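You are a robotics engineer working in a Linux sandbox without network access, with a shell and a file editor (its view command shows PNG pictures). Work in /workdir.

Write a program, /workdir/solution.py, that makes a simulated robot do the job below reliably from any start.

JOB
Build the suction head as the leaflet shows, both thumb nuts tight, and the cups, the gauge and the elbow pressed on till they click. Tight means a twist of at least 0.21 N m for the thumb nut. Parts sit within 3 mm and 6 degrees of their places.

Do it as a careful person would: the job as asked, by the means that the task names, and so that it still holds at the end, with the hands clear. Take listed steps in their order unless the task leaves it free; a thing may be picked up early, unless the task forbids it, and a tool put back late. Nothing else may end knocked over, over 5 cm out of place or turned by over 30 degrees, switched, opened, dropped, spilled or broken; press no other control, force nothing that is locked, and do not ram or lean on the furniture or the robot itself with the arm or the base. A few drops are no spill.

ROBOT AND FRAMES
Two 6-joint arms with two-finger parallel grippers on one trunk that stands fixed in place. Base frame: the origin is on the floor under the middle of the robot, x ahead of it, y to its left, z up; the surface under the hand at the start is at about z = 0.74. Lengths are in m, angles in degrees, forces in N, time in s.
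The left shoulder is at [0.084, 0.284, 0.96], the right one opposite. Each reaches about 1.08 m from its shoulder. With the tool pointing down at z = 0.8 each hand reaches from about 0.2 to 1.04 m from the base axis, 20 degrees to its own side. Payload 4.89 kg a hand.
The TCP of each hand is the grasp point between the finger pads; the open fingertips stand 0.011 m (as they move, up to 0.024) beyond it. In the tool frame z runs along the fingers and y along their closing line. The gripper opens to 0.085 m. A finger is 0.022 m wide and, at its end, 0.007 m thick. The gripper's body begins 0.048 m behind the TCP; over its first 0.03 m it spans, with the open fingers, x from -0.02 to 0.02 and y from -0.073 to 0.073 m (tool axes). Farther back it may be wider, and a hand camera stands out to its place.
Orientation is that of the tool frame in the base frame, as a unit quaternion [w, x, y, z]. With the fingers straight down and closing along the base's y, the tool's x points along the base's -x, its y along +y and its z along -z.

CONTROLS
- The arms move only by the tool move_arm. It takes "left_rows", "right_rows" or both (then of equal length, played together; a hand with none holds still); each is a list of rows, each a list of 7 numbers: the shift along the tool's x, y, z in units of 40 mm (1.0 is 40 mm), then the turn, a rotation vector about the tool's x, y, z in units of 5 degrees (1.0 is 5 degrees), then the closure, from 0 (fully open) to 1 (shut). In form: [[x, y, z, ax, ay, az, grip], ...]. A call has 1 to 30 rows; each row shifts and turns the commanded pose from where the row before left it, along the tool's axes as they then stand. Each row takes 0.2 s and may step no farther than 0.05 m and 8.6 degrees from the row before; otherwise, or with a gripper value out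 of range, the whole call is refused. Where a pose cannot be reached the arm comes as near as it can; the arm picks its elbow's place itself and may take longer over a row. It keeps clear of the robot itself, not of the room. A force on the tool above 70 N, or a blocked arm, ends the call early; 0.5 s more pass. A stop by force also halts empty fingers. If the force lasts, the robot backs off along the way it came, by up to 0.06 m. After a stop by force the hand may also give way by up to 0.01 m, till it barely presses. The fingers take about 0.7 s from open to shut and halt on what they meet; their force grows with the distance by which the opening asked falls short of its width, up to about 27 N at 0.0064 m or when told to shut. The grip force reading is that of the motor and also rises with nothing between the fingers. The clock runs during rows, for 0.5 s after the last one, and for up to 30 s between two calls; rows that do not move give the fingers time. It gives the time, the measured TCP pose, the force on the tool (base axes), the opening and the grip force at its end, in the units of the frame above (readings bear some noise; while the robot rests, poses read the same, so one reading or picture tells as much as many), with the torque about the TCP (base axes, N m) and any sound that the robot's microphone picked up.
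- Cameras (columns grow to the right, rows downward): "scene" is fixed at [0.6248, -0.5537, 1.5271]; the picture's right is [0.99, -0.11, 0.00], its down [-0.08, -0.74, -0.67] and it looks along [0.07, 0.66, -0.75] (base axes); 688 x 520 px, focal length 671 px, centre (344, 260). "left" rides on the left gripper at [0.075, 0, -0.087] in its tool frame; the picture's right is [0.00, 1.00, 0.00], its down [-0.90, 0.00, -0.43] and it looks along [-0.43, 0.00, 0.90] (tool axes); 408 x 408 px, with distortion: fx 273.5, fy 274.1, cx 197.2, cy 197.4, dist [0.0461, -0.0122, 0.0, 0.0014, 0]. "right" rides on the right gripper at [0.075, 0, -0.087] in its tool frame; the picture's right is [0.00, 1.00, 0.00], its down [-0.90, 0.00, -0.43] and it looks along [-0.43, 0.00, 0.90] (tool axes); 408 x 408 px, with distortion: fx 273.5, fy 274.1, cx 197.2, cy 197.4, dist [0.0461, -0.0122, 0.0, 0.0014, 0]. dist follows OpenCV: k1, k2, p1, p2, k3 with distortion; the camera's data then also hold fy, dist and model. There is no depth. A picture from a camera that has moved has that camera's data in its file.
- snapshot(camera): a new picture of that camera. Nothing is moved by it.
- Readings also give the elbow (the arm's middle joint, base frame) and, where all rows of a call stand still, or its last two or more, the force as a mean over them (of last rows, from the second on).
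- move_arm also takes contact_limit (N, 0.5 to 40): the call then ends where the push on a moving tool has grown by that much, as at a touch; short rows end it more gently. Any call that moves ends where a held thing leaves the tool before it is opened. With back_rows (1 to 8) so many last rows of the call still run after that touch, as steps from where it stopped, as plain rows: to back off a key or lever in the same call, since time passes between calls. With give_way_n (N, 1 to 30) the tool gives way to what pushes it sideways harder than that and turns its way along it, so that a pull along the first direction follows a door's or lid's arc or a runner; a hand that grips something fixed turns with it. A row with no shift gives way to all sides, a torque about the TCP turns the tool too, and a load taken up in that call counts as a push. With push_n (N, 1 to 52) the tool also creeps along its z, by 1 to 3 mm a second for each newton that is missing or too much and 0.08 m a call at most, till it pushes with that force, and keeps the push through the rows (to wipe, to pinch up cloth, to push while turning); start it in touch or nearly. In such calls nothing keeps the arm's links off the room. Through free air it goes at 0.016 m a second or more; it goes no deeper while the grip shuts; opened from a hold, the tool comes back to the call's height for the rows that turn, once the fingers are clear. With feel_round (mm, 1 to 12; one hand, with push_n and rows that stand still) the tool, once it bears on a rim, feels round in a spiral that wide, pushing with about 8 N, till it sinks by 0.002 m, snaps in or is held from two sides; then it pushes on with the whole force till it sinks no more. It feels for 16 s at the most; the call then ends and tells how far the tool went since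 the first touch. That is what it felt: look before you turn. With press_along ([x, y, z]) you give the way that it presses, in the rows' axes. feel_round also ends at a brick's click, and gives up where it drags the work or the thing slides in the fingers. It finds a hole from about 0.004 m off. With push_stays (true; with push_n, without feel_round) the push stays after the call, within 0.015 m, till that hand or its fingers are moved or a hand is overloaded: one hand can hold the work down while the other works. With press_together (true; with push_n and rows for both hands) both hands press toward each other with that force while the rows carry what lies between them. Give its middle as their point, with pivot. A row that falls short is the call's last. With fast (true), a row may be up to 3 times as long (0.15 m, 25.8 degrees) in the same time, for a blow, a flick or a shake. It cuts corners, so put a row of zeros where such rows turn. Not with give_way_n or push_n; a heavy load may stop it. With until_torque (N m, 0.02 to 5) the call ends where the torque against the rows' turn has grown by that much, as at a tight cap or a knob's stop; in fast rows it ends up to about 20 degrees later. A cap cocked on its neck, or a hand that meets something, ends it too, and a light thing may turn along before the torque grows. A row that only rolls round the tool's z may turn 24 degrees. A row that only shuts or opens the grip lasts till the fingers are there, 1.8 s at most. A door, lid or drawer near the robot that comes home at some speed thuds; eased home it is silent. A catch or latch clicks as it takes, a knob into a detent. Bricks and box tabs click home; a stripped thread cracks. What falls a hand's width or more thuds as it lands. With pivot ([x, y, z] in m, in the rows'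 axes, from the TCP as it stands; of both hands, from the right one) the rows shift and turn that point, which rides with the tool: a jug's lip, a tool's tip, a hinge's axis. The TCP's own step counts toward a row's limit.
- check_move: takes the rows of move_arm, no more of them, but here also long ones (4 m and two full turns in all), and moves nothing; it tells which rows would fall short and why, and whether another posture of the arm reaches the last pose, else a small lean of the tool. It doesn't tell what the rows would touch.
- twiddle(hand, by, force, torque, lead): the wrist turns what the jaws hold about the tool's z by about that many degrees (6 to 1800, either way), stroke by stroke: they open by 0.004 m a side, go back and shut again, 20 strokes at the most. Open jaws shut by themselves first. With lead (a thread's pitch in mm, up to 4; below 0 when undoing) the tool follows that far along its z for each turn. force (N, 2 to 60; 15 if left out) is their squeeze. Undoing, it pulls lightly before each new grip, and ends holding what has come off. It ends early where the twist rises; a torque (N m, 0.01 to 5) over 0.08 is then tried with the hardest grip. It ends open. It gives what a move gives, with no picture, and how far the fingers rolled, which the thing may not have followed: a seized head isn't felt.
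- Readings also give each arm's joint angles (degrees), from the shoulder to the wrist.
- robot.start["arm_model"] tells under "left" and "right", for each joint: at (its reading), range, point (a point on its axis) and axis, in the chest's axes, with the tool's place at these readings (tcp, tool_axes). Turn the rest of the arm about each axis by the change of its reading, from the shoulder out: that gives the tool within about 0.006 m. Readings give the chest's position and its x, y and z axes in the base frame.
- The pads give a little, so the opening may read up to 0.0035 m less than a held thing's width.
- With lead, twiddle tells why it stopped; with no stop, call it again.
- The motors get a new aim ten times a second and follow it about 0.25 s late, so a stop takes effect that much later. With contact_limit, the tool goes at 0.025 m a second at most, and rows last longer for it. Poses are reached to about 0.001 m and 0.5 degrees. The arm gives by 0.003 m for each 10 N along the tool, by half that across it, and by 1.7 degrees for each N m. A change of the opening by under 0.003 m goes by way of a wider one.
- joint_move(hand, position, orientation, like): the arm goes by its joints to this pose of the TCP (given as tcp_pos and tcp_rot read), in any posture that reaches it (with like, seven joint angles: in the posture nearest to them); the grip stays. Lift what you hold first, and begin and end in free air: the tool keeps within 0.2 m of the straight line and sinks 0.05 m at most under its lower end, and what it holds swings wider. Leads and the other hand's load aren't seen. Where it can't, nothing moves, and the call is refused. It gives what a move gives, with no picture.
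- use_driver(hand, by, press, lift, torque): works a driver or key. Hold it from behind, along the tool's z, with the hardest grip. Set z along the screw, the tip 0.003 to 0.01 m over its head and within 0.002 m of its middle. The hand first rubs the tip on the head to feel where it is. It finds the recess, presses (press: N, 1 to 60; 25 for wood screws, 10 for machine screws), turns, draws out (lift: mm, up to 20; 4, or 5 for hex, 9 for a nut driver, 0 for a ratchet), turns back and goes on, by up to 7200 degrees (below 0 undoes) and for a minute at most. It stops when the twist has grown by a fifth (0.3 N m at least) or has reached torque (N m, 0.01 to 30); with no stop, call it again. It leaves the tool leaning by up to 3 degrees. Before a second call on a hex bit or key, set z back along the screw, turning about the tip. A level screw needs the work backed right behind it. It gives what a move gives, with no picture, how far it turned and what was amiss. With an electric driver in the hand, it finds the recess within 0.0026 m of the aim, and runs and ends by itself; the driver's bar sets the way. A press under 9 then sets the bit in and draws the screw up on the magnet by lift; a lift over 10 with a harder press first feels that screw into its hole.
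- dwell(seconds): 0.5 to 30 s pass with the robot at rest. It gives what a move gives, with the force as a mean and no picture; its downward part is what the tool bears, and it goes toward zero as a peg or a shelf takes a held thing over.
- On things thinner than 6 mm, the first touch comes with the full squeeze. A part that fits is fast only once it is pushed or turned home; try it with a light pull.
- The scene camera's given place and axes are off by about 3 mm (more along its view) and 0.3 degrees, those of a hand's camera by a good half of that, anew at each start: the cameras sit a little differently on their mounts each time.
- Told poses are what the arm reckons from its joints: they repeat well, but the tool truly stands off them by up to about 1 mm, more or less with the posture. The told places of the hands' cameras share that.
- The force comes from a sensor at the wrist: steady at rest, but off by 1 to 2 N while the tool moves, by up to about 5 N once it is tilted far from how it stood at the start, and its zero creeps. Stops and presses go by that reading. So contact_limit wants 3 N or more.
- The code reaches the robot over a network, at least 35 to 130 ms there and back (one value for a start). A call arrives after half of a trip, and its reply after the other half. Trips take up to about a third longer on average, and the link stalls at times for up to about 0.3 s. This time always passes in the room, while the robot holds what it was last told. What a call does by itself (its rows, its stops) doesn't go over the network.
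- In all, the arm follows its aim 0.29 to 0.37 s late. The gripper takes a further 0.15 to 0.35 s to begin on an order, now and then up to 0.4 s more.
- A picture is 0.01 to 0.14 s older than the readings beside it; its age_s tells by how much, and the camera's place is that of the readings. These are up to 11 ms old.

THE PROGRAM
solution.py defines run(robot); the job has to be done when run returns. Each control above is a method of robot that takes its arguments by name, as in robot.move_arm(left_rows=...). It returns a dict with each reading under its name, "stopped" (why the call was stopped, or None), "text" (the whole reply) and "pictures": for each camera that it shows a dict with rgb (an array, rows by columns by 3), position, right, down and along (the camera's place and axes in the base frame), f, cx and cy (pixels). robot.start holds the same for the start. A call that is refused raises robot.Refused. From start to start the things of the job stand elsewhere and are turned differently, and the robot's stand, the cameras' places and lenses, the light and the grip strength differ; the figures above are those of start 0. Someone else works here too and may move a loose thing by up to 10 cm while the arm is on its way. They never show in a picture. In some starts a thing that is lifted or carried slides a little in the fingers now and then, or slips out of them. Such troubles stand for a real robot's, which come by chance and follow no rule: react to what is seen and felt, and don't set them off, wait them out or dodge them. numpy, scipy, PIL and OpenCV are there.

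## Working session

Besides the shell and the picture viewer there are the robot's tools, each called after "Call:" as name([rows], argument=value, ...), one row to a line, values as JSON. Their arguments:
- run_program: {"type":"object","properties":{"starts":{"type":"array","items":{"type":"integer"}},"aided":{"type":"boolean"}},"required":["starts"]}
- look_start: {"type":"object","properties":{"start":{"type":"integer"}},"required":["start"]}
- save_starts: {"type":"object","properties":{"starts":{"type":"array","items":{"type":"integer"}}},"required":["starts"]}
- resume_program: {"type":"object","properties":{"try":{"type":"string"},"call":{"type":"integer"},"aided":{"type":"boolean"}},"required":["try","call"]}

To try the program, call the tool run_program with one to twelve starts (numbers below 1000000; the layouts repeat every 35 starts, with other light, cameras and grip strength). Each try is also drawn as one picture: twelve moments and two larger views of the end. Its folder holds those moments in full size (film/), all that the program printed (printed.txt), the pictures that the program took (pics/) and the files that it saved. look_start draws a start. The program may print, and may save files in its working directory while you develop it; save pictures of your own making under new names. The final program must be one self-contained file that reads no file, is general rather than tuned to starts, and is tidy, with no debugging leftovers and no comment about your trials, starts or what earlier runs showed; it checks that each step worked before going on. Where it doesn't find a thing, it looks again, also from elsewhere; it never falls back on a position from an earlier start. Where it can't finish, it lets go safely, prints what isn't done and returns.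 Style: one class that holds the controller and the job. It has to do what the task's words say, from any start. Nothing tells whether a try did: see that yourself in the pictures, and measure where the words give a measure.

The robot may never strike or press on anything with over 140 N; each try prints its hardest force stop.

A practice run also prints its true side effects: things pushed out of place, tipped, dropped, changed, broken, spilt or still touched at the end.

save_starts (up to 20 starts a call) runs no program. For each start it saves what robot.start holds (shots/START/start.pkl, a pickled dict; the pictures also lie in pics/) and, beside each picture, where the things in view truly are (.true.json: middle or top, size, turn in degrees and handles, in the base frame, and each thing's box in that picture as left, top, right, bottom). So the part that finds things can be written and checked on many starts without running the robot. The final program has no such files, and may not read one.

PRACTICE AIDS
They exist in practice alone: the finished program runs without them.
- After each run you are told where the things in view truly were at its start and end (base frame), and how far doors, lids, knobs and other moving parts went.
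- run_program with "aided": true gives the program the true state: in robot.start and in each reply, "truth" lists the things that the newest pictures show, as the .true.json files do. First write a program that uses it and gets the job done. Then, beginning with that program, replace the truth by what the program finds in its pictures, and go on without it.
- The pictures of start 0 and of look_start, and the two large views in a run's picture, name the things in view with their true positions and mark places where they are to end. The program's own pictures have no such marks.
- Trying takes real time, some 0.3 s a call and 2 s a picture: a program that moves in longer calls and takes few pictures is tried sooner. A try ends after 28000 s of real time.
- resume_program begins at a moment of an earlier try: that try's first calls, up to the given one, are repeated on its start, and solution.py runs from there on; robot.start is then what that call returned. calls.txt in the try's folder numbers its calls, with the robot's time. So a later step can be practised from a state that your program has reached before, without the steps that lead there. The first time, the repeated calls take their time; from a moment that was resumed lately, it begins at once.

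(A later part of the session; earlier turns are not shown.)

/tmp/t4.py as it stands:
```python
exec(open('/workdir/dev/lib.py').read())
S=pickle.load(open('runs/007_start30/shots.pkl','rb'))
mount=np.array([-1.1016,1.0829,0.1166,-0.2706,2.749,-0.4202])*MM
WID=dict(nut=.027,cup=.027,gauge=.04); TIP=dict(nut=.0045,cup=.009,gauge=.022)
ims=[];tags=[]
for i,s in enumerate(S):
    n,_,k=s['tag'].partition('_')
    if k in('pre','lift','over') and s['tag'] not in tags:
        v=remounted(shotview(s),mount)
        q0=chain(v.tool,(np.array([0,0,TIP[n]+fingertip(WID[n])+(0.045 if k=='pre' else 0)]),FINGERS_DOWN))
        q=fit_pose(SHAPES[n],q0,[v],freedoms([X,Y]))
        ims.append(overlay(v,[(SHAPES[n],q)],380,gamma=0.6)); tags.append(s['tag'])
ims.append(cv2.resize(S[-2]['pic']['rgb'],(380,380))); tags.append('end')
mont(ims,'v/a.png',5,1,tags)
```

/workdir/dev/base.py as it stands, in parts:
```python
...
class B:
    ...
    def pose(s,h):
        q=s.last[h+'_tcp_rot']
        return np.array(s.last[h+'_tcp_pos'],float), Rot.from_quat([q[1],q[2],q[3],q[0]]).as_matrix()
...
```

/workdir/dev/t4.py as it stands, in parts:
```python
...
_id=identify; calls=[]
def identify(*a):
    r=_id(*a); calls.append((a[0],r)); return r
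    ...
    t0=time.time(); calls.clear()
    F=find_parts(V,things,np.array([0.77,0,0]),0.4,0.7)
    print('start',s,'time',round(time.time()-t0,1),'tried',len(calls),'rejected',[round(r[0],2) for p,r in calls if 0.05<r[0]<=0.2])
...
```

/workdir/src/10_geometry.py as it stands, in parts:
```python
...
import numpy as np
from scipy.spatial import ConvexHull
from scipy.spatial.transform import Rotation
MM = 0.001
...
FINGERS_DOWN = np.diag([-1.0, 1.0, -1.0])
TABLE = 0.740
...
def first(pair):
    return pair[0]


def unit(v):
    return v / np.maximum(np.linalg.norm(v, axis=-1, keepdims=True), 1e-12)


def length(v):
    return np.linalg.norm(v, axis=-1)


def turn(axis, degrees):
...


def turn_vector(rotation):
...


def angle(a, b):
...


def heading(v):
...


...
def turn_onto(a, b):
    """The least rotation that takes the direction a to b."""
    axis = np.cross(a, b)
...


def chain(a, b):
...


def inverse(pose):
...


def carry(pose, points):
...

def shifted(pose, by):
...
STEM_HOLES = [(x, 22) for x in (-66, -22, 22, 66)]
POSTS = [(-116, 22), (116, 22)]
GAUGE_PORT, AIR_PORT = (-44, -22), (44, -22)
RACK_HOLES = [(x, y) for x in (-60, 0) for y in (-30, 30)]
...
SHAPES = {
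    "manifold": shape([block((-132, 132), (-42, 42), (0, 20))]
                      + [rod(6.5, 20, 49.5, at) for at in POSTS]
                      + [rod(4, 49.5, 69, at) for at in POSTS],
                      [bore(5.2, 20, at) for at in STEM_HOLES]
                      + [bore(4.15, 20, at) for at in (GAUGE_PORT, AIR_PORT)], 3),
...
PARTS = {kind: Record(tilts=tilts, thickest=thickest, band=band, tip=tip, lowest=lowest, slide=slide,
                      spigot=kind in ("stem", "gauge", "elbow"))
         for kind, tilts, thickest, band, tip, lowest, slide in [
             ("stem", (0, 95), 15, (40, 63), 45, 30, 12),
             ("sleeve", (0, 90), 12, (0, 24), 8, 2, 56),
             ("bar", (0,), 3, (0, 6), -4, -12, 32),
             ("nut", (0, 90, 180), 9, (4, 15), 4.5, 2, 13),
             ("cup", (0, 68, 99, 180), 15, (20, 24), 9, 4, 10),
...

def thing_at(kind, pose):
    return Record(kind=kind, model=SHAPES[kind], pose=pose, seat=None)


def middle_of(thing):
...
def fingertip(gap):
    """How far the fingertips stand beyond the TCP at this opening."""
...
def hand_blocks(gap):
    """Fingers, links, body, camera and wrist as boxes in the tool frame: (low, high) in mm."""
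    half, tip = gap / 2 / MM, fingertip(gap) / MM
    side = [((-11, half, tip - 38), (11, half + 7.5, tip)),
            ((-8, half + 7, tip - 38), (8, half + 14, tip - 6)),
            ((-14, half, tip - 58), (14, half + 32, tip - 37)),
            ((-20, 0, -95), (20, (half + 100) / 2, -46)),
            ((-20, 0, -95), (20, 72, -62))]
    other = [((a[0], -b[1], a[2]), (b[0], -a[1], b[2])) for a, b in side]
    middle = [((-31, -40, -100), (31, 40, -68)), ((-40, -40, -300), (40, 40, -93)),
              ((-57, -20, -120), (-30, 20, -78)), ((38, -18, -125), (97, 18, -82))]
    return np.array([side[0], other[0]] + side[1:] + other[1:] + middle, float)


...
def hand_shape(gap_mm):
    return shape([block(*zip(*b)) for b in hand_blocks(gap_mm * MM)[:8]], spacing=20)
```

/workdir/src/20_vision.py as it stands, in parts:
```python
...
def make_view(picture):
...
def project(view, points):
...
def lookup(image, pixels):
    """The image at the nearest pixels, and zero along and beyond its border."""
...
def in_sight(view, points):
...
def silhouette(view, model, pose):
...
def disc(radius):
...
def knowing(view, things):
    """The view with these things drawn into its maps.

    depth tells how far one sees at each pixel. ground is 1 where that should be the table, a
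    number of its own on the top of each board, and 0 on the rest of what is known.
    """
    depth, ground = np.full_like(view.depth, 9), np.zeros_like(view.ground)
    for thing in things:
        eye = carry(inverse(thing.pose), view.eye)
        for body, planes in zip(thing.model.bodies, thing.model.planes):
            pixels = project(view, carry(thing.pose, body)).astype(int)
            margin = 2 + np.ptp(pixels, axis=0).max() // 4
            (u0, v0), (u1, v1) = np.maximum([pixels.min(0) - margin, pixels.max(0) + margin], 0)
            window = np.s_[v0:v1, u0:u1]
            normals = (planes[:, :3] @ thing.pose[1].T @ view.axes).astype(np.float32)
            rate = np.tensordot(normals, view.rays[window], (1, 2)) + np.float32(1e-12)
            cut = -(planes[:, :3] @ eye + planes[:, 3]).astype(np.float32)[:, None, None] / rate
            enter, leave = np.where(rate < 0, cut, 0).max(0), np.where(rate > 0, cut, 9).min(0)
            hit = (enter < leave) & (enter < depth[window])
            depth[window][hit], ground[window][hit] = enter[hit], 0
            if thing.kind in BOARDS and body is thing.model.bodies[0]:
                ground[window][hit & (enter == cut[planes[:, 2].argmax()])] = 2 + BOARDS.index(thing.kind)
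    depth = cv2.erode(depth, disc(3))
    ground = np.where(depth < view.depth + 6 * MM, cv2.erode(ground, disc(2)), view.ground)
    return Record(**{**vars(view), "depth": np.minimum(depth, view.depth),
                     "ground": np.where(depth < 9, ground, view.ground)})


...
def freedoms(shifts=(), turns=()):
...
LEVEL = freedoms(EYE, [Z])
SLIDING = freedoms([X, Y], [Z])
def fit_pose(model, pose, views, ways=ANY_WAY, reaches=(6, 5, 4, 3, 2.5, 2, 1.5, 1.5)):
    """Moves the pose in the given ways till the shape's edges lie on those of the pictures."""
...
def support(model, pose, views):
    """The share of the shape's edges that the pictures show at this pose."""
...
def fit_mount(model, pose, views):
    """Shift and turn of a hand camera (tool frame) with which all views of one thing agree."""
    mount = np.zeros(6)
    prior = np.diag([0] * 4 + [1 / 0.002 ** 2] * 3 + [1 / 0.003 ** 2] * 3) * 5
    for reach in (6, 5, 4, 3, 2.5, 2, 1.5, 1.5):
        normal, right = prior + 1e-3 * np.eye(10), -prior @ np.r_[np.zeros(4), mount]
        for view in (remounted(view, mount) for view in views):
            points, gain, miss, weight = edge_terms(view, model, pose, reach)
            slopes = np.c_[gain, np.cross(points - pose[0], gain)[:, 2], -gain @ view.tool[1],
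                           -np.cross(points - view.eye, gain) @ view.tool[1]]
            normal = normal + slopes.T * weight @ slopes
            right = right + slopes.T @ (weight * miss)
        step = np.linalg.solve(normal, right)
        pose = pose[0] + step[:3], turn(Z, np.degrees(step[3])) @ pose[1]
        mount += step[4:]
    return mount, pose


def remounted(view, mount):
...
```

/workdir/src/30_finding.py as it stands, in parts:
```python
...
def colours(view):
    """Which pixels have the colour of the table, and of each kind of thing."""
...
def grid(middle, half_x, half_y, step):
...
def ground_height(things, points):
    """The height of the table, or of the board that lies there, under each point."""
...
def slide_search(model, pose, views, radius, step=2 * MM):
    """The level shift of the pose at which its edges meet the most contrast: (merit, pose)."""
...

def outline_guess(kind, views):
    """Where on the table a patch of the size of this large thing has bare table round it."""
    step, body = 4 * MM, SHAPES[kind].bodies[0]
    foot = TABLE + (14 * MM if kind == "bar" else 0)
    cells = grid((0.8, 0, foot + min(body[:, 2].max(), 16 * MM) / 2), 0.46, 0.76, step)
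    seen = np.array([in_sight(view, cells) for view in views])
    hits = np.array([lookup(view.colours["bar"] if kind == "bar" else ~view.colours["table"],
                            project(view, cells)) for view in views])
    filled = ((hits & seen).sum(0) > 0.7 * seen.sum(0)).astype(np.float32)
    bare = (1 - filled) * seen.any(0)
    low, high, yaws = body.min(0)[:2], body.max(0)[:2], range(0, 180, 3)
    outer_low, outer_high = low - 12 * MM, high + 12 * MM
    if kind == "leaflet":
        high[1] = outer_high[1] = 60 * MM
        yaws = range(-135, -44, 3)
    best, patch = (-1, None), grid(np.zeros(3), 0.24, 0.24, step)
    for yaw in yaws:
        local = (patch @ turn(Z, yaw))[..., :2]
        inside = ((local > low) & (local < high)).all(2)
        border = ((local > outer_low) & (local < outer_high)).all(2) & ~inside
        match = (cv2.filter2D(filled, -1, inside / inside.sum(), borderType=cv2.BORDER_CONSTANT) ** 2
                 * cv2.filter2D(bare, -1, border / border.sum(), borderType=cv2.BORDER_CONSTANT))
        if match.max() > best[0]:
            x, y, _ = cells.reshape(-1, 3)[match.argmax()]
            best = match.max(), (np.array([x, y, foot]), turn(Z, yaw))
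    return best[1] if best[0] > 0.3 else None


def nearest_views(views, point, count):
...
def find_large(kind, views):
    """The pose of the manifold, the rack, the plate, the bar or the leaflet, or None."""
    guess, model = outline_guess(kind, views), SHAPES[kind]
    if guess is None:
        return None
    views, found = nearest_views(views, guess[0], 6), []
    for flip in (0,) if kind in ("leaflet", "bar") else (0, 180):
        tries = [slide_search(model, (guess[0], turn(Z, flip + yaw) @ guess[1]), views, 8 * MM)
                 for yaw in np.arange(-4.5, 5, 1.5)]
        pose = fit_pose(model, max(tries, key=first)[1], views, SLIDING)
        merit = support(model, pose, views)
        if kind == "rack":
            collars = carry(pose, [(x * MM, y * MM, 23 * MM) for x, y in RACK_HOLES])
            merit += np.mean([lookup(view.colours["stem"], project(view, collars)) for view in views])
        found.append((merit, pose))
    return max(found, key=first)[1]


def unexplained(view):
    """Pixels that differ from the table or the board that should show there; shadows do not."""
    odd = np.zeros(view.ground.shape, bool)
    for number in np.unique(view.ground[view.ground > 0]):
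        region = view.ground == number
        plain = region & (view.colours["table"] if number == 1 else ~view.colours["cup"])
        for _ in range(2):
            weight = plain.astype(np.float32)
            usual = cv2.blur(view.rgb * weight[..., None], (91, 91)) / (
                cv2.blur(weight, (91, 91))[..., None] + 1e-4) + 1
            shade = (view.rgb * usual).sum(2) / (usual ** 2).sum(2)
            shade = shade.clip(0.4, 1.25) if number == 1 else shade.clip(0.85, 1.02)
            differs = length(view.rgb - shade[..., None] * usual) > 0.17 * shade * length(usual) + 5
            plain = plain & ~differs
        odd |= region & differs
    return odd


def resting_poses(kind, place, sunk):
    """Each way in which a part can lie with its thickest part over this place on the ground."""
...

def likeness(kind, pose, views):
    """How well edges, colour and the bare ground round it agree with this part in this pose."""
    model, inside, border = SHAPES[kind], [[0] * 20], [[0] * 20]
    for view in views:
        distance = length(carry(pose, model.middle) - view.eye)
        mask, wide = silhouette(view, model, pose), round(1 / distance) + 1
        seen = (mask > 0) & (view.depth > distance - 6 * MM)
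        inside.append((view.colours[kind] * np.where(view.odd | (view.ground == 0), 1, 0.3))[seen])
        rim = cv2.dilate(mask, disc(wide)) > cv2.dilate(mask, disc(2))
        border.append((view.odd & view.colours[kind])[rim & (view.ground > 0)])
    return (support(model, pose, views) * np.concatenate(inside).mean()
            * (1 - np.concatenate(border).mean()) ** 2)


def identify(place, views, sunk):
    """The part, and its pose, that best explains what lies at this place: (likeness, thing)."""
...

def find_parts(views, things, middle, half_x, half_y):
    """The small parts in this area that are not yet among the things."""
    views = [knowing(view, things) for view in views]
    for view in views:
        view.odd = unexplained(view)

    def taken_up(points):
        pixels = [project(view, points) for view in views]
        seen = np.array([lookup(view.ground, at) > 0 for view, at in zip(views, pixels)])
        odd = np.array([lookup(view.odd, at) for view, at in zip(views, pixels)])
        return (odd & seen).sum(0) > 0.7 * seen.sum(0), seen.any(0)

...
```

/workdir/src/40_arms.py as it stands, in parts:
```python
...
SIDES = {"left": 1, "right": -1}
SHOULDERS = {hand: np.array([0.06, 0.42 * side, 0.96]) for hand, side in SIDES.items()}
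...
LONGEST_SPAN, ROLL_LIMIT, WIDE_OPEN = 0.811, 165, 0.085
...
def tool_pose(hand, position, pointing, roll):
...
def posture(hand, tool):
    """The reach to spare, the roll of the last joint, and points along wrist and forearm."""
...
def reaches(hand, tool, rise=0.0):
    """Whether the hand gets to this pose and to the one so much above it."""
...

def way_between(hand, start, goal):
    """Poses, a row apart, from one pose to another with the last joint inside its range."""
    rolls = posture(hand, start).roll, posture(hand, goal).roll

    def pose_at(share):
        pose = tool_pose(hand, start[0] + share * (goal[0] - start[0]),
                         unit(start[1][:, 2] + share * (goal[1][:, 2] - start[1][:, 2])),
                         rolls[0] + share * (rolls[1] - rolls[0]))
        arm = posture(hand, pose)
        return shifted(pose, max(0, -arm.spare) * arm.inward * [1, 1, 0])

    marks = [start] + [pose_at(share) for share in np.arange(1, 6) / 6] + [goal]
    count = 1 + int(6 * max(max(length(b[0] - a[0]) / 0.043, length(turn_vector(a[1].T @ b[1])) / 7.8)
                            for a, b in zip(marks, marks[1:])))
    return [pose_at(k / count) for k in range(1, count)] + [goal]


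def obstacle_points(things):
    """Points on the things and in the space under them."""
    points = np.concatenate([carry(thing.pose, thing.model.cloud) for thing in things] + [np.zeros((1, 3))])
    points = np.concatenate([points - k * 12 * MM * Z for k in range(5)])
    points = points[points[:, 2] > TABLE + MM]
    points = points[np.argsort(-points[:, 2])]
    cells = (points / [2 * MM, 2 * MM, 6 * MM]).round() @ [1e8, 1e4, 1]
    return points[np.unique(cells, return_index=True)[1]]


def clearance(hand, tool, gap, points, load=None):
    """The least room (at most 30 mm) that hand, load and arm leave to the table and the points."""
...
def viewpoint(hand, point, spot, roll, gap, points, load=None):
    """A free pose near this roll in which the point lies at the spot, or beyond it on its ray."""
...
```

View /workdir/v/a.png

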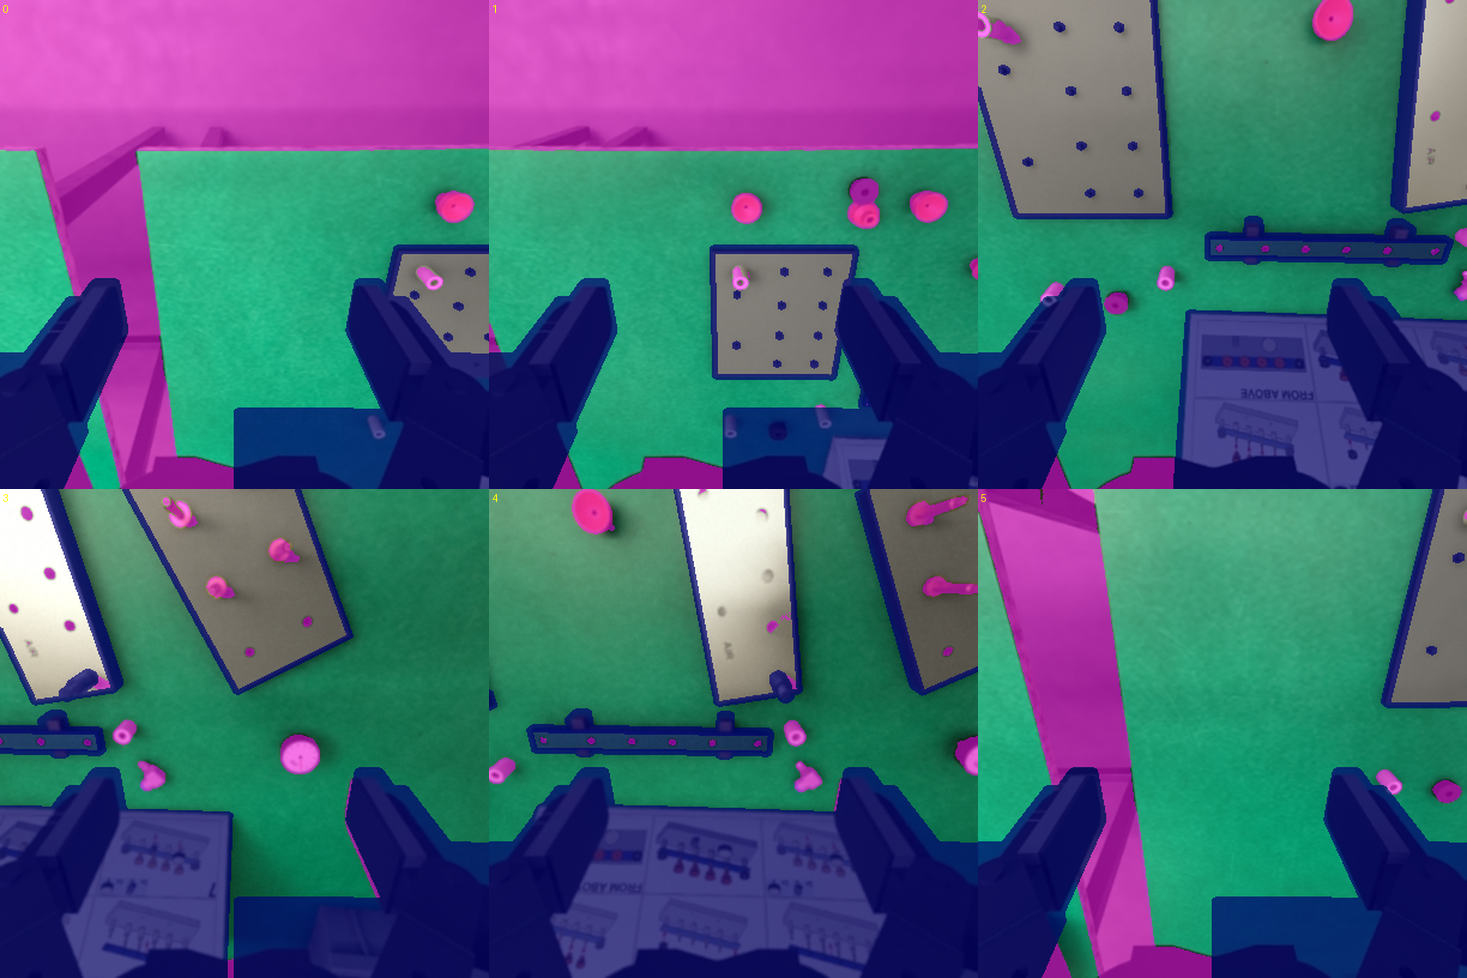

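```bash
cd /workdir && python - <<'EOF'
p='/workdir/src/10_geometry.py'; s=open(p).read()
s=s.replace("((-20, 0, -95), (20, (half + 100) / 2, -46)),","((-20, half, -95), (20, (half + 100) / 2, -46)),")
s=s.replace("hand_blocks(gap_mm * MM)[:8]], spacing=20)","hand_blocks(gap_mm * MM)[:10]], spacing=20)")
s=s.replace('("nut", (0, 90, 180)','("nut", (0, 22, 45, 90, 145, 180)')
s=s.replace('''    other = [((a[0], -b[1], a[2]), (b[0], -a[1], b[2])) for a, b in side]
''','''    both = [box for a, b in side for box in ((a, b), ((a[0], -b[1], a[2]), (b[0], -a[1], b[2])))]
''').replace("np.array([side[0], other[0]] + side[1:] + other[1:] + middle, float)","np.array(both + middle, float)")
open(p,'w').write(s)
p='/workdir/src/20_vision.py'; s=open(p).read()
s=s.replace('''            window = np.s_[v0:v1, u0:u1]
''','''            window = np.s_[v0:v1, u0:u1] if margin < 80 else np.s_[:, :]
''')
open(p,'w').write(s)
p='/workdir/src/30_finding.py'; s=open(p).read()
a=s.index('def likeness('); b=s.index('def identify(')
s=s[:a]+'''def likeness(kind, pose, views):
    """How well edges, colour and the bare ground round it agree with this part in this pose."""
    model, counts = SHAPES[kind], np.array([0, 10, 0, 10.0])
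    for view in views:
        mask = silhouette(view, model, pose)
        wide = round(1 / length(carry(pose, model.middle) - view.eye)) + 1
        open_ground, tinted = view.ground > 0, view.colours[kind]
        inside = open_ground & (mask > 0)
        rim = open_ground & (cv2.dilate(mask, disc(wide)) > cv2.dilate(mask, disc(2)))
        counts += [(tinted[inside] * (0.3 + 0.7 * view.odd[inside])).sum(),
                   0.8 * inside.sum() + 0.2 * mask.sum(), (tinted & view.odd)[rim].sum(), rim.sum()]
    return support(model, pose, views) * counts[0] / counts[1] * (1 - counts[2] / counts[3]) ** 2


'''+s[b:]
s=s.replace('''def outline_guess(kind, views):''','''def mostly(views, masks, valid, points):
    """Whether each point falls on the mask in most of the views that tell, and whether any does."""
    pixels = [project(view, points) for view in views]
    seen = np.array([lookup(known, at) for known, at in zip(valid, pixels)])
    hits = np.array([lookup(mask, at) for mask, at in zip(masks, pixels)])
    return (hits & seen).sum(0) > 0.7 * seen.sum(0), seen.any(0)


def find_table(views):
    """The edges of the table as rows (outward normal, offset)."""
    cells = grid((0.8, 0, TABLE), 0.46, 0.8, 4 * MM)
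    green, _ = mostly(views, [view.colours["table"] for view in views], cells)
    labels = cv2.connectedComponents(cv2.medianBlur(np.uint8(green), 5))[1]
    largest = labels == 1 + np.bincount(labels.ravel())[1:].argmax()
    return ConvexHull(cells[largest][:, :2]).equations


def from_edge(table, points):
    return -(np.asarray(points)[..., :2] @ table[:, :2].T + table[:, 2]).max(-1)


def outline_guess(kind, views):''')
s=s.replace('''def mostly(views, masks, valid, points):''','''def mostly(views, masks, points):''').replace('''lookup(known, at) for known, at in zip(valid, pixels)''','''lookup(view.ground, at) > 0 for view, at in zip(views, pixels)''')
a=s.index('    seen = np.array([in_sight(view, cells)'); b=s.index('    low, high, yaws')
s=s[:a]+'''    filled, seen = mostly(views, [view.colours["bar"] if kind == "bar" else ~view.colours["table"]
                                  for view in views], cells)
    filled, bare = np.float32(filled), np.float32(seen & ~filled)
'''+s[b:]
a=s.index('def find_parts(')
s=s[:a]+'''def find_parts(views, things, table, middle, half_x, half_y):
    """The small parts in this area that are not yet among the things."""
    views = [knowing(view, things) for view in views]
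    for view in views:
        view.odd = unexplained(view)
    odd, places, found = [view.odd for view in views], [], []
    cells = grid(middle, half_x + 0.04, half_y + 0.04, 2 * MM)
    cells[..., 2] = ground_height(things, cells)
    on_table = from_edge(table, cells) > -4 * MM
    wanted = on_table & (abs(cells - middle)[..., :2] < (half_x, half_y)).all(2)
    for height, least in ((7 * MM, 1.3), (23 * MM, 2.8)):
        filled, seen = mostly(views, odd, cells + height * Z)
        clutter = cv2.dilate(cv2.erode(np.uint8(filled | ~on_table), disc(18)), disc(19))
        size = cv2.distanceTransform(np.uint8(filled > clutter), cv2.DIST_L2, 5)
        size = (size + cv2.GaussianBlur(size, (0, 0), 1)) / 2
        peaks = wanted & (size >= least) & (size > cv2.dilate(size, disc(1)) - 0.5)
        places += [(s, p, height) for s, p in zip(size[peaks], cells[peaks])]
    tried = [np.zeros(3)]
    for _, place, height in sorted(places, key=first, reverse=True):
        if length(np.array(tried) - place).min() > 10 * MM and mostly(views, odd, place + height * Z)[0]:
            tried.append(place)
            near = nearest_views(views, place + 10 * MM * Z, 4)
            merit, thing = identify(place, near, place[2] > TABLE + 15 * MM) if near else (0, None)
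            if merit > 0.2:
                thing.merit = merit
                found.append(thing)
                views = [knowing(view, [thing]) for view in views]
    return found
'''
open(p,'w').write(s)
EOF
sed -i 's/find_parts(V,things,np/find_parts(V,things,find_table(V),np/' dev/t4.py
(OMP_NUM_THREADS=1 python dev/t4.py 0 1 2 3 5 8 > /tmp/a.txt &  OMP_NUM_THREADS=1 python dev/t4.py 9 14 17 20 21 23 > /tmp/b.txt; wait; cat /tmp/a.txt /tmp/b.txt)
```

```text
start 0 time 21.4 tried 18 rejected [0.08, 0.08]
   stem:0.45 sleeve:0.63 stem:0.37 sleeve:0.62 stem:0.47 sleeve:0.73 stem:0.51 sleeve:0.64 cup:0.60 cup:0.48 cup:0.62 cup:0.52 nut:0.59 nut:0.46
   rest: [('gauge', 0.56, 0, 0.755, 0.456), ('elbow', 0.45, 90, 0.914, 0.361)]
start 1 time 20.3 tried 19 rejected [0.11, 0.09, 0.12]
   stem:0.38 sleeve:0.78 stem:0.34 sleeve:0.77 stem:0.39 sleeve:0.59 stem:0.45 sleeve:0.58 cup:0.67 cup:0.62 cup:0.65 cup:0.76 nut:0.45 nut:0.59
   rest: [('gauge', 0.59, 0, 0.967, 0.219), ('elbow', 0.46, 90, 0.895, 0.41)]
start 2 time 33.3 tried 34 rejected [0.12, 0.11, 0.13, 0.14, 0.13, 0.11, 0.14, 0.12, 0.1, 0.13, 0.11, 0.13, 0.11, 0.1]
   stem:0.38 sleeve:0.75 stem:0.35 sleeve:0.58 stem:0.41 sleeve:0.71 stem:0.42 sleeve:0.73 cup:0.62 cup:0.62 cup:0.59 cup:0.57 nut:0.62 nut:0.59
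   rest: [('gauge', 0.59, 0, 0.949, 0.28), ('elbow', 0.41, 90, 0.902, 0.412)]
start 3 time 16.3 tried 17 rejected [0.12]
   stem:0.34 sleeve:0.71 stem:0.36 MISSED nylon sleeve [0.689, -0.282, 0.76] stem:0.40 sleeve:0.69 stem:0.45 sleeve:0.63 cup:0.59 cup:0.60 cup:0.61 cup:0.51 nut:0.61 nut:0.63
   rest: [('gauge', 0.52, 0, 0.902, 0.367), ('elbow', 0.33, 82, 0.929, 0.185), ('sleeve', 0.24, 69, 0.828, 0.172)]
start 5 time 17.3 tried 19 rejected [0.06, 0.14, 0.1, 0.11]
   stem:0.49 sleeve:0.54 stem:0.55 MISSED nylon sleeve [0.653, -0.278, 0.76] stem:0.48 sleeve:0.70 stem:0.56 sleeve:0.60 cup:0.41 cup:0.46 cup:0.52 cup:0.53 nut:0.57 nut:0.60
   rest: [('gauge', 0.59, 0, 0.756, 0.344), ('elbow', 0.46, 90, 0.54, 0.016)]
start 8 time 18.4 tried 18 rejected [0.13]
   stem:0.44 sleeve:0.54 stem:0.42 sleeve:0.62 stem:0.41 sleeve:0.72 stem:0.43 sleeve:0.43 cup:0.56 cup:0.61 cup:0.59 cup:0.67 nut:0.60 nut:0.50
   rest: [('gauge', 0.56, 0, 0.766, 0.176), ('elbow', 0.5, 90, 0.983, 0.403)]
start 9 time 21.8 tried 17 rejected [0.15]
   stem:0.44 sleeve:0.49 stem:0.38 sleeve:0.67 stem:0.49 sleeve:0.60 stem:0.50 sleeve:0.68 cup:0.50 cup:0.60 cup:0.52 cup:0.60 nut:0.69 nut:0.51
   rest: [('gauge', 0.6, 0, 0.951, 0.07), ('elbow', 0.45, 90, 0.643, -0.158)]
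start 14 time 20.2 tried 23 rejected [0.12, 0.1, 0.15, 0.11, 0.11, 0.19]
   stem:0.43 sleeve:0.53 stem:0.38 sleeve:0.77 stem:0.51 sleeve:0.75 stem:0.54 sleeve:0.67 cup:0.68 cup:0.56 cup:0.64 cup:0.69 nut:0.40 nut:0.68
   rest: [('gauge', 0.53, 0, 0.76, 0.294), ('elbow', 0.44, 90, 0.706, -0.004)]
start 17 time 18.5 tried 20 rejected [0.17, 0.12, 0.12, 0.11]
   stem:0.43 sleeve:0.71 stem:0.49 sleeve:0.69 stem:0.43 sleeve:0.72 stem:0.44 sleeve:0.65 cup:0.56 cup:0.56 cup:0.59 cup:0.60 nut:0.31 nut:0.45
   rest: [('gauge', 0.6, 0, 0.88, 0.392), ('elbow', 0.45, 90, 0.891, 0.169)]
start 20 time 20.4 tried 20 rejected [0.11, 0.1, 0.1, 0.17]
   stem:0.50 sleeve:0.74 stem:0.48 sleeve:0.47 stem:0.46 sleeve:0.71 stem:0.50 MISSED nylon sleeve [0.663, -0.3, 0.76] cup:0.70 cup:0.70 cup:0.58 cup:0.67 nut:0.66 nut:0.72
   rest: [('gauge', 0.59, 0, 0.665, 0.146), ('elbow', 0.45, 90, 0.895, -0.042), ('sleeve', 0.31, 125, 1.119, 0.128)]
start 21 time 18.5 tried 22 rejected [0.14, 0.06, 0.13, 0.06, 0.08, 0.11]
   stem:0.33 sleeve:0.73 stem:0.34 sleeve:0.65 stem:0.34 sleeve:0.77 stem:0.37 sleeve:0.66 cup:0.70 cup:0.58 cup:0.66 cup:0.66 nut:0.56 nut:0.70
   rest: [('gauge', 0.57, 0, 0.616, 0.284), ('elbow', 0.45, 90, 0.822, 0.255)]
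start 23 time 23.1 tried 26 rejected [0.08, 0.1, 0.08, 0.09]
   stem:0.45 sleeve:0.72 stem:0.56 sleeve:0.70 stem:0.47 sleeve:0.75 stem:0.52 sleeve:0.68 cup:0.72 cup:0.62 cup:0.69 cup:0.66 nut:0.72 nut:0.49
   rest: [('gauge', 0.59, 0, 0.623, 0.234), ('gauge', 0.27, 54, 1.1, -0.667), ('elbow', 0.45, 90, 0.771, 0.3), ('sleeve', 0.25, 90, 1.15, -0.32)]
```

```bash
cd /workdir && python - <<'EOF'
p='/workdir/src/30_finding.py'; s=open(p).read()
s=s.replace('''        odd |= region & differs
    return odd
''','''        odd |= region & differs
    odd = cv2.morphologyEx(np.uint8(odd), cv2.MORPH_CLOSE, disc(2))
    _, labels, sizes, _ = cv2.connectedComponentsWithStats(1 - odd, connectivity=4)
    return (odd > 0) | (sizes[labels, cv2.CC_STAT_AREA] < 400)
''')
s=s.replace('''    foot = TABLE + (14 * MM if kind == "bar" else 0)
    cells = grid((0.8, 0, foot + min(body[:, 2].max(), 16 * MM) / 2), 0.46, 0.76, step)
    filled, seen = mostly(views, [view.colours["bar"] if kind == "bar" else ~view.colours["table"]
                                  for view in views], cells)
''','''    cells = grid((0.8, 0, TABLE + min(body[:, 2].max(), 16 * MM) / 2), 0.46, 0.76, step)
    filled, seen = mostly(views, [~view.colours["table"] for view in views], cells)
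''').replace("np.array([x, y, foot])","np.array([x, y, TABLE])")
s=s.replace('''"""The pose of the manifold, the rack, the plate, the bar or the leaflet, or None."""''','''"""The pose of the manifold, the rack, the plate or the leaflet, or None."""''')
s=s.replace('''kind in ("leaflet", "bar")''','''kind == "leaflet"''')
s=s.replace('''def unexplained(view):''','''def settle_bar(pose, views):
    """The bar's pose near this one: level, unless the pictures clearly say otherwise."""
    model = SHAPES["bar"]
    free = fit_pose(model, fit_pose(model, pose, views), views)
    level = fit_pose(model, (free[0], turn(Z, heading(free[1][:, 0]))), views, LEVEL)
    return level if support(model, level, views) > 0.88 * support(model, free, views) else free


def find_bar(views):
    """The pose of the bar, from the space that looks blue from all sides, or None."""
    layers = [grid((0.78, 0, TABLE + z * MM), 0.4, 0.7, 6 * MM) for z in range(3, 100, 7)]
    blue = np.concatenate([cells[mostly(views, [view.colours["bar"] for view in views], cells, 2)[0]]
                           for cells in layers])
    if len(blue) < 40:
        return None
    lines = [(a, unit(b - a)) for a, b in np.random.default_rng(0).choice(blue, (200, 2))]
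    blue = max((blue[(length(np.cross(blue - a, way)) < 16 * MM) & (length(blue - a) < 0.2)]
                for a, way in lines if way.any()), key=len)
    along = np.linalg.svd(blue - blue.mean(0), full_matrices=False)[2][0]
    along *= np.sign(along[1]) or 1
    middle = blue.mean(0) + along * np.percentile((blue - blue.mean(0)) @ along, (1, 99)).mean()
    axes = turn_onto(along * [1, 1, 0], along) @ turn(Z, heading(along))
    views = nearest_views(views, middle, 6)
    tries = [slide_search(SHAPES["bar"], (middle + z * MM * Z, axes @ turn(X, roll)), views, 8 * MM)
             for z in range(-11, 6, 4) for roll in range(-90, 90, 30)]
    return settle_bar(max(tries, key=first)[1], views)


def unexplained(view):''')
s=s.replace('''def mostly(views, masks, points):''','''def mostly(views, masks, points, least=1):''').replace('''    return (hits & seen).sum(0) > 0.7 * seen.sum(0), seen.any(0)''','''    return (hits & seen).sum(0) >= np.maximum(least, 0.7 * seen.sum(0)), seen.any(0)''')
s=s.replace('''def find_parts(views, things, table, middle, half_x, half_y):
    """The small parts in this area that are not yet among the things."""
    views = [knowing(view, things) for view in views]
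    for view in views:
        view.odd = unexplained(view)
''','''def beside(views, things):
    """The views with these things drawn in, and with what is left over marked as odd."""
    views = [knowing(view, things) for view in views]
    for view in views:
        view.odd = unexplained(view)
    return views


def find_parts(views, table, middle, half_x, half_y, things):
    """The small parts in this area that are not yet among the things."""
    views = beside(views, things)
''')
s=s.replace('''def likeness(kind''','''def likeness(kind''')
open(p,'w').write(s)
p='/workdir/src/10_geometry.py'; s=open(p).read()
s=s.replace("from scipy.spatial import ConvexHull","from scipy.spatial import ConvexHull, cKDTree")
s=s.replace("pose=pose, seat=None)","pose=pose, seat=None, merit=1)")
s=s.replace('''

def thing_at(''','''
# The leaflet, step by step: each part and its pose in the manifold's frame.
LEAFLET = [(kind, (np.array([x, y, z]) * MM, turn(Z, yaw)))
           for kind, places, z, yaw in [
               ("stem", STEM_HOLES, 8, 0), ("sleeve", STEM_HOLES, 26, 0), ("bar", [(0, 22)], 50, 0),
               ("nut", POSTS, 56, 0), ("cup", STEM_HOLES, 72, 0), ("gauge", [GAUGE_PORT], 8, 0),
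               ("elbow", [AIR_PORT], 8, -90)]
           for x, y in places]
CLICKING = ("cup", "gauge", "elbow")


def thing_at(''')
open(p,'w').write(s)
EOF
cat > src/50_grasps.py <<'EOF'


# ---------------------------------------------------------------- grasps

def lean_of(axes):
    return angle(axes[:, 2], -Z)


def tilt_of(pose):
    return angle(pose[1][:, 2], Z)


def same_looking(kind):
    """The turns about its own axis that leave a part as it was."""
    return [turn(Z, spin) for spin in range(0, 360, {"elbow": 360, "bar": 180}.get(kind, 15))]


@lru_cache(maxsize=None)
def grips(kind):
    """Each way to close on a part: the tool's axes and the point between the pads, in its frame."""
    middle = np.mean(PARTS[kind].band)
    width = {"stem": 8, "sleeve": 16, "nut": 27.4, "cup": 28, "gauge": 40}.get(kind)
    if kind == "elbow":
        sides = [(0, 0, 0, 14), (180, 0, 0, 14), (90, 0, 7.15, 28.3), (270, 0, 7.15, 28.3)]
    elif kind == "bar":
        sides = [(0, cant, x, 24) for cant in range(-15, 16, 3) for x in (-44, 0, 44)]
    else:
        sides = [(0, 0, 0, width)]
    return [Record(axes=turn(Z, spin) @ turn(X, cant) @ FINGERS_DOWN @ turn(Y, pitch), width=width * MM,
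                   point=np.array([x, 0, middle]) * MM, cost=(cant / 7) ** 2 + abs(x) / 50)
            for spin, cant, x, width in sides for pitch in range(-180, 180, 5)]


def tool_on_part(kind, grip, floors):
    """The tool's pose in the part's frame that gives the pads the most of the part's band.

    floors are pairs (up, height) that the fingertips must keep above. Gives (contact 0..1, pose).
    """
    part = PARTS[kind]
    aside, depth = np.mgrid[-10:10.1:1, -4:16:0.5].reshape(2, -1, 1) * MM
    tips = grip.point + aside * grip.axes[:, 0] + depth * grip.axes[:, 2]
    band = grip.point * [1, 1, 0] + np.linspace(*part.band, 13)[:, None] * MM * Z
    local = (band - tips[:, None]) @ grip.axes
    within = np.minimum(11 * MM - abs(local[..., 0]), -local[..., 2]) / MM
    contact = np.minimum(1, within.clip(0, 1).mean(1) * max(1.1, np.ptp(part.band) / 14))
    for up, height in floors:
        corner = abs(up @ grip.axes) @ [11 * MM, grip.width / 2 + 12 * MM, 0]
        contact[tips @ up - corner < height] = 0
    best = np.argmax(contact - 10 * abs(aside[:, 0]) - 8 * abs(grip.point[2] - depth[:, 0] - part.tip * MM))
    return contact[best], (tips[best] - fingertip(grip.width) * grip.axes[:, 2], grip.axes)


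def tightness(room):
    return np.inf if room < 0.5 * MM else 2 * max(0, 1 - room / (9 * MM)) ** 2


def best_placing(hand, hold, width, target, points, roll):
    """The easiest of the target's poses for a part held like this: (cost, pose)."""
    options, best = [], (np.inf, None)
    for cost, pose in target.poses:
        tool = chain(pose, inverse(hold))
        lean = lean_of(tool[1])
        if lean < target.lean + 2 and reaches(hand, tool, target.slide + 20 * MM):
            options.append((cost + target.care * (lean / 30) ** 2
                            + abs(posture(hand, tool).roll - roll) / 1000, pose, tool))
    for cost, pose, tool in sorted(options, key=first):
        if cost > best[0] - 0.05:
            break
        cost += tightness(clearance(hand, tool, width + 8 * MM, points))
        if cost < best[0] and target.leads_on(pose):
            best = cost, pose
    return best


def best_grasp(thing, ground, target, points, rolls, doubt):
    """The easiest grasp with which either hand gets the thing to the target, or None."""
    position, axes = thing.pose
    if thing.kind not in ("elbow", "bar") and 3 < tilt_of(thing.pose) < 177:
        axes = turn(Z, heading(axes[:, 2])) @ turn(Y, tilt_of(thing.pose))
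    ups = np.unique([pose[1][2].round(3) for _, pose in target.poses], axis=0)
    poses = [(position, axes @ spin) for spin in same_looking(thing.kind)]
    options, placings, best = [], {}, Record(cost=np.inf)
    for grip, up in itertools.product(grips(thing.kind), ups):
        end_lean = angle(-grip.axes[:, 2], up)
        for pose in poses if end_lean < target.lean + 1 else ():
            rough = chain(pose, (grip.point - 15 * MM * grip.axes[:, 2], grip.axes))
            for hand in SIDES if lean_of(rough[1]) < 61 else ():
                arm = posture(hand, rough)
                if arm.spare > -0.01:
                    cost = (grip.cost + (lean_of(rough[1]) / 30) ** 2 + abs(arm.roll - rolls[hand]) / 1000
                            + doubt * np.random.rand())
                    options.append((cost + target.care * (end_lean / 30) ** 2, cost, hand, pose, grip, up))
    for least, cost, hand, pose, grip, up in sorted(options, key=first):
        if least > best.cost - 0.05:
            break
        end_floor = (PARTS[thing.kind].lowest * MM if target.board
                     else (thing.model.corners @ up).min() + 2 * MM)
        contact, on_part = tool_on_part(thing.kind, grip, [(pose[1][2], ground + 2 * MM - position[2]),
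                                                           (up, end_floor)])
        tool = chain(pose, on_part)
        if contact < 0.45 or not reaches(hand, tool, 0.05):
            continue
        key = hand, id(grip), on_part[0].tobytes()
        if key not in placings:
            placings[key] = best_placing(hand, inverse(on_part), grip.width, target, points, 0)[0]
        cost += placings[key] + 3 * (1 - contact)
        for slack in (7 * MM, 4 * MM) if cost < best.cost else ():
            total = cost + 0.5 * (slack < 5 * MM) + tightness(min(
                clearance(hand, tool, grip.width + extra, points) for extra in (0, 2 * slack)))
            if total < best.cost:
                best = Record(cost=total, hand=hand, tool=tool, pose=pose, grip=grip,
                              opening=grip.width + 2 * slack, lean=angle(-grip.axes[:, 2], up))
    return best if best.cost < np.inf else None


def free_spots(points, table, count=3):
    """Bare places on the table that both hands reach, the best first."""
    cells = grid((0.64, 0, TABLE), 0.2, 0.3, 0.01).reshape(-1, 3)
    room = np.minimum(cKDTree(points[:, :2]).query(cells[:, :2])[0], from_edge(table, cells) - 0.035)
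    farthest = np.max([length((cells - shoulder)[:, :2]) for shoulder in SHOULDERS.values()], axis=0)
    merit = (np.minimum(room, 0.08) + 3 * np.minimum(room, 0.035) - np.maximum(farthest - 0.85, 0)
             - 0.05 * length(cells - cells.mean(0)))
    spots = []
    for _ in range(count):
        spots.append(cells[merit.argmax()])
        merit[(length(cells - spots[-1]) < 0.06) | (room < 0.035)] -= 1
    return spots
EOF
cat > src/60_job.py <<'EOF'


# ---------------------------------------------------------------- the controller and the job

AHEAD, UNDER_CAMERA = (0, 0, 0.075), (0.075, 0, 0.095)
PITCH, TIGHT = 1.25 * MM, 0.28


class SuctionHeadBuilder:
    """Works with one hand at a time. A step that goes wrong raises RuntimeError and is redone."""

    def __init__(self, robot):
        self.robot, self.reading = robot, robot.start
        self.closure, self.mounts = dict.fromkeys(SIDES, 0.0), {}
        for hand in SIDES:
            view = make_view(robot.start["pictures"][hand])
            self.mounts[hand] = chain(inverse(self.tool(hand)), (view.eye, view.axes))
        self.hand, self.held, self.clicked = "left", None, False
        self.things, self.table = [], None
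        self.surveys, self.outdated, self.failures = 0, True, 0

    # ------------------------------------------------------------ moving

    def tool(self, hand=None):
        hand = hand or self.hand
        return (np.array(self.reading[hand + "_tcp_pos"], float),
                Rotation.from_quat(np.roll(self.reading[hand + "_tcp_rot"], -1)).as_matrix())

    def roll(self, hand=None):
        return posture(hand or self.hand, self.tool(hand)).roll

    def gap(self, hand=None):
        return self.reading[(hand or self.hand) + "_finger_gap"]

    def load(self):
        return carry(self.held.hold, self.held.model.corners) if self.held else None

    def rows_along(self, hand, poses):
        return [[*map(float, a[1].T @ (b[0] - a[0]) / 0.04), *map(float, turn_vector(a[1].T @ b[1]) / 5),
                 self.closure[hand]] for a, b in zip([self.tool(hand)] + poses, poses)]

    def play(self, rows, **options):
        """Runs rows, given by hand. Tells whether the stop that the options ask for came."""
        for start in range(0, len(rows[self.hand]), 30):
            self.reading = self.robot.move_arm(
                **{hand + "_rows": own[start:start + 30] for hand, own in rows.items()}, **options)
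            self.clicked |= any(line.startswith("heard") and ("snap" in line or "click" in line)
                                for line in self.reading["text"].splitlines())
            if self.held and self.gap() < self.held.width / 2:
                kind, self.held, self.outdated = self.held.kind, None, True
                raise RuntimeError(f"the {kind} slipped out of the fingers")
            if self.reading["stopped"]:
                if not options:
                    raise RuntimeError(self.reading["stopped"])
                return True
        return False

    def follow(self, poses, **options):
        return self.play({self.hand: self.rows_along(self.hand, poses)}, **options)

    def stand(self, rows, **options):
        return self.follow([self.tool()] * rows, **options)

    def shift(self, by, step=0.02, **options):
        count = int(length(by) / step) + 1
        return self.follow([shifted(self.tool(), by * (k + 1) / count) for k in range(count)], **options)

    def set_opening(self, gap):
        self.closure[self.hand] = float(np.clip(1 - gap / WIDE_OPEN, 0, 1))

    def travel(self, goal):
        """Goes up no higher than needed, across, and straight down to the pose."""
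        hand, start, points = self.hand, self.tool(), obstacle_points(self.things)
        gap = WIDE_OPEN * (1 - self.closure[hand]) or self.gap()
        for level in np.arange(min(start[0][2], goal[0][2]), 1.25, 0.02):
            a, b = (in_reach(hand, shifted(end, max(0, level - end[0][2]) * Z)) for end in (start, goal))
            if all(clearance(hand, pose, gap, points, self.load()) > 12 * MM
                   for pose in [a] + way_between(hand, a, b, 0.5)[::-1]):
                break
        else:
            raise RuntimeError("there is no free way for the hand")
        legs = [way_between(hand, *leg) + [leg[1]] for leg in ((start, a), (a, b), (b, goal))
                if leg[0] is a or length(leg[1][0] - leg[0][0]) > 1e-4]
        self.follow(sum(legs, []))
        for last in (False, True):
            miss = chain(inverse(self.tool()), goal)
            if length(miss[0]) < 2.5 * MM and length(turn_vector(miss[1])) < 1.2:
                return
            if last or length(miss[0]) > 0.03:
                raise RuntimeError("the hand did not get to its pose")
            self.follow(way_between(hand, self.tool(), goal))

    def rise(self, by):
        self.follow(way_between(self.hand, self.tool(), in_reach(self.hand, shifted(self.tool(), by * Z)), 0.4))

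    def use(self, hand):
        """Takes the other hand out of the way, unless it is there already."""
        for other in SIDES.keys() - {hand}:
            aside = tool_pose(other, np.array([0.36, 0.52 * SIDES[other], 1.0]), -Z, 0)
            if length(self.tool(other)[0] - aside[0]) > 0.02:
                self.hand = other
                self.travel(aside)
        self.hand = hand or self.hand

    # ------------------------------------------------------------ looking

    def picture(self, hand=None):
        hand = hand or self.hand
        view = make_view(self.robot.snapshot(camera=hand)["pictures"][hand])
        view.hand, view.tool, view.colours = hand, self.tool(hand), colours(view)
        view.eye, view.axes = chain(view.tool, self.mounts[hand])
        return knowing(view, [Record(kind="hand", model=hand_shape(round(self.gap(hand) / MM)), pose=view.tool)])

    def past_load(self, view):
        """The view with what its own hand holds drawn in."""
        if self.held and view.hand == self.hand:
            return knowing(view, [Record(kind="load", model=self.held.model, pose=chain(view.tool, self.held.hold))])
        return view

    def look_at(self, point, spot=AHEAD, roll=None):
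        """Takes a picture with the point at about this spot of the tool frame."""
        if not self.held:
            self.set_opening(WIDE_OPEN)
        pose = viewpoint(self.hand, point, spot, self.roll() if roll is None else roll,
                         self.gap() if self.held else WIDE_OPEN, obstacle_points(self.things), self.load())
        if pose is None:
            raise RuntimeError("there is no place to look from")
        self.travel(pose)
        return self.past_load(self.picture())

    def the(self, kind):
        return next((thing for thing in self.things if thing.kind == kind), None)

    def all_but(self, *left_out):
        return [thing for thing in self.things if not any(thing is other for other in left_out)]

    def loose(self, kind=None):
        return [thing for thing in self.things
                if thing.kind in PARTS and thing.seat is None and kind in (None, thing.kind)]

    def note(self, kind, pose):
        """Keeps the pose of a large thing, and of all that sits on the manifold."""
        if self.the(kind):
            self.the(kind).pose = pose
        else:
            self.things.append(thing_at(kind, pose))
        for thing in self.things:
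            if thing.seat:
                thing.pose = chain(self.the("manifold").pose, thing.seat)

    def sweep(self):
        """Takes pictures of the whole table with both hands, each time from other places."""
        offset = np.array([(0, 0, 0), (0.04, 0.07, 0.02), (-0.04, -0.07, 0)][self.surveys % 3])
        self.surveys += 1
        lanes = [0.1, 0.3, 0.5][::-SIDES[self.hand]][::-1]
        places = [(0.56, y, 0.99) for y in lanes] + [(0.8, y, 0.99) for y in lanes[::-1]]
        self.rise(max(0, 1.0 - self.tool()[0][2]))
        views = []
        for place in places:
            ways = {hand: way_between(hand, self.tool(hand), (offset + place + (side - 1) * 0.3 * Y, FINGERS_DOWN))
                    for hand, side in SIDES.items()}
            count = max(map(len, ways.values())) + 1
            self.play({hand: self.rows_along(hand, way + way[-1:] * (count - len(way)))
                       for hand, way in ways.items()})
            views += [self.past_load(self.picture(hand)) for hand in SIDES]
        return views

    def note_large(self, views):
        self.table = find_table(views)
        for kind in ("leaflet", "plate", "rack", "manifold"):
            pose = find_large(kind, views)
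            if pose:
                self.note(kind, pose)
            elif kind == "manifold":
                raise RuntimeError("the manifold is not to be seen")

    def calibrate(self, hand):
        """Measures how the hand's camera sits, from views of the manifold at several rolls."""
        self.use(hand)
        manifold = self.the("manifold")
        views = [self.look_at(manifold.pose[0], (0, 0, 0.15), roll) for roll in (-80, 0, 80)]
        tries = [slide_search(manifold.model, (manifold.pose[0], manifold.pose[1] @ turn(Z, flip)), views, 6 * MM)
                 for flip in (0, 180)]
        mount, pose = fit_mount(manifold.model, max(tries, key=first)[1], views)
        view = remounted(views[0], mount)
        self.mounts[hand] = chain(inverse(view.tool), (view.eye, view.axes))
        self.note("manifold", pose)

    def survey(self):
        """Finds everything anew that is not yet on the manifold."""
        views = self.sweep()
        self.note_large(views)
        if not self.the("rest"):
            for hand in ("right", "left"):
                self.calibrate(hand)
            for view in views:
                view.eye, view.axes = chain(view.tool, self.mounts[view.hand])
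            self.note_large(views)
        self.things = self.all_but(*self.loose())
        missing = [kind for kind, _ in LEAFLET]
        for thing in self.things + [self.held]:
            if thing and thing.kind in missing:
                missing.remove(thing.kind)
        bar = "bar" in missing and find_bar([knowing(view, self.things) for view in views])
        if bar:
            self.note("bar", bar)
            if not self.the("rest"):
                self.note("rest", shifted(bar, (TABLE - bar[0][2]) * Z))
        parts = find_parts(views, self.table, np.array([0.75, 0, 0]), 0.39, 0.72, self.things)
        for thing in sorted(parts, key=lambda thing: -thing.merit):
            if thing.kind in missing:
                missing.remove(thing.kind)
            elif thing.merit < 0.33:
                continue
            self.things.append(thing)
        self.outdated = False

    def refit(self, board, views):
        """Measures the manifold or the rack again."""
        views = [knowing(view, self.all_but(board, self.the("leaflet"))) for view in views]
        pose = fit_pose(board.model, board.pose, views, SLIDING)
        if support(board.model, pose, views) < 0.55:
            tries = [slide_search(board.model, (board.pose[0], turn(Z, yaw) @ board.pose[1]), views, 14 * MM)
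                     for yaw in range(-8, 9)]
            pose = max(pose, fit_pose(board.model, max(tries, key=first)[1], views, SLIDING),
                       key=lambda option: support(board.model, option, views))
        if support(board.model, pose, views) < 0.36:
            self.outdated = True
            raise RuntimeError(f"the {board.kind} is not where it was")
        self.note(board.kind, pose)

    def examine(self, point):
        """Looks closely from two sides at what lies round a point. Gives the part at the point."""
        views = [self.look_at(point, spot) for spot in (UNDER_CAMERA, AHEAD)]
        for board in (self.the("manifold"), self.the("rack")):
            if board and ground_height([board], point) > TABLE:
                self.refit(board, views)

        def at_point():
            near = [(length(middle_of(thing) - point), thing) for thing in self.loose() if thing.kind != "bar"]
            return [thing for distance, thing in sorted(near, key=first) if distance < 24 * MM]

        self.things = self.all_but(*at_point())
        self.things += find_parts(views, self.table, point * [1, 1, 0], 0.05, 0.05, self.things)
        return next(iter(at_point()), None)

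    def examine_bar(self):
        bar = self.the("bar")
        views = [knowing(self.look_at(middle_of(bar), np.add(spot, 0.04 * Z)), self.all_but(bar, self.the("rest")))
                 for spot in (UNDER_CAMERA, AHEAD)]
        bar.pose = settle_bar(slide_search(bar.model, bar.pose, views, 8 * MM)[1], views)
        return bar if support(bar.model, bar.pose, views) > 0.36 else None

    def measure_hold(self, view, ways, slides=(0,)):
        """Measures how the part sits between the fingers, free to differ in the given ways."""
        model, pose = self.held.model, chain(view.tool, self.held.hold)
        fits = [fit_pose(model, shifted(pose, -slide * MM * Z), [view], ways) for slide in slides]
        merit, best = max(((support(model, fit, [view]) - 5 * length(fit[0] - pose[0]), fit) for fit in fits),
                          key=first)
        if merit > 0.25:
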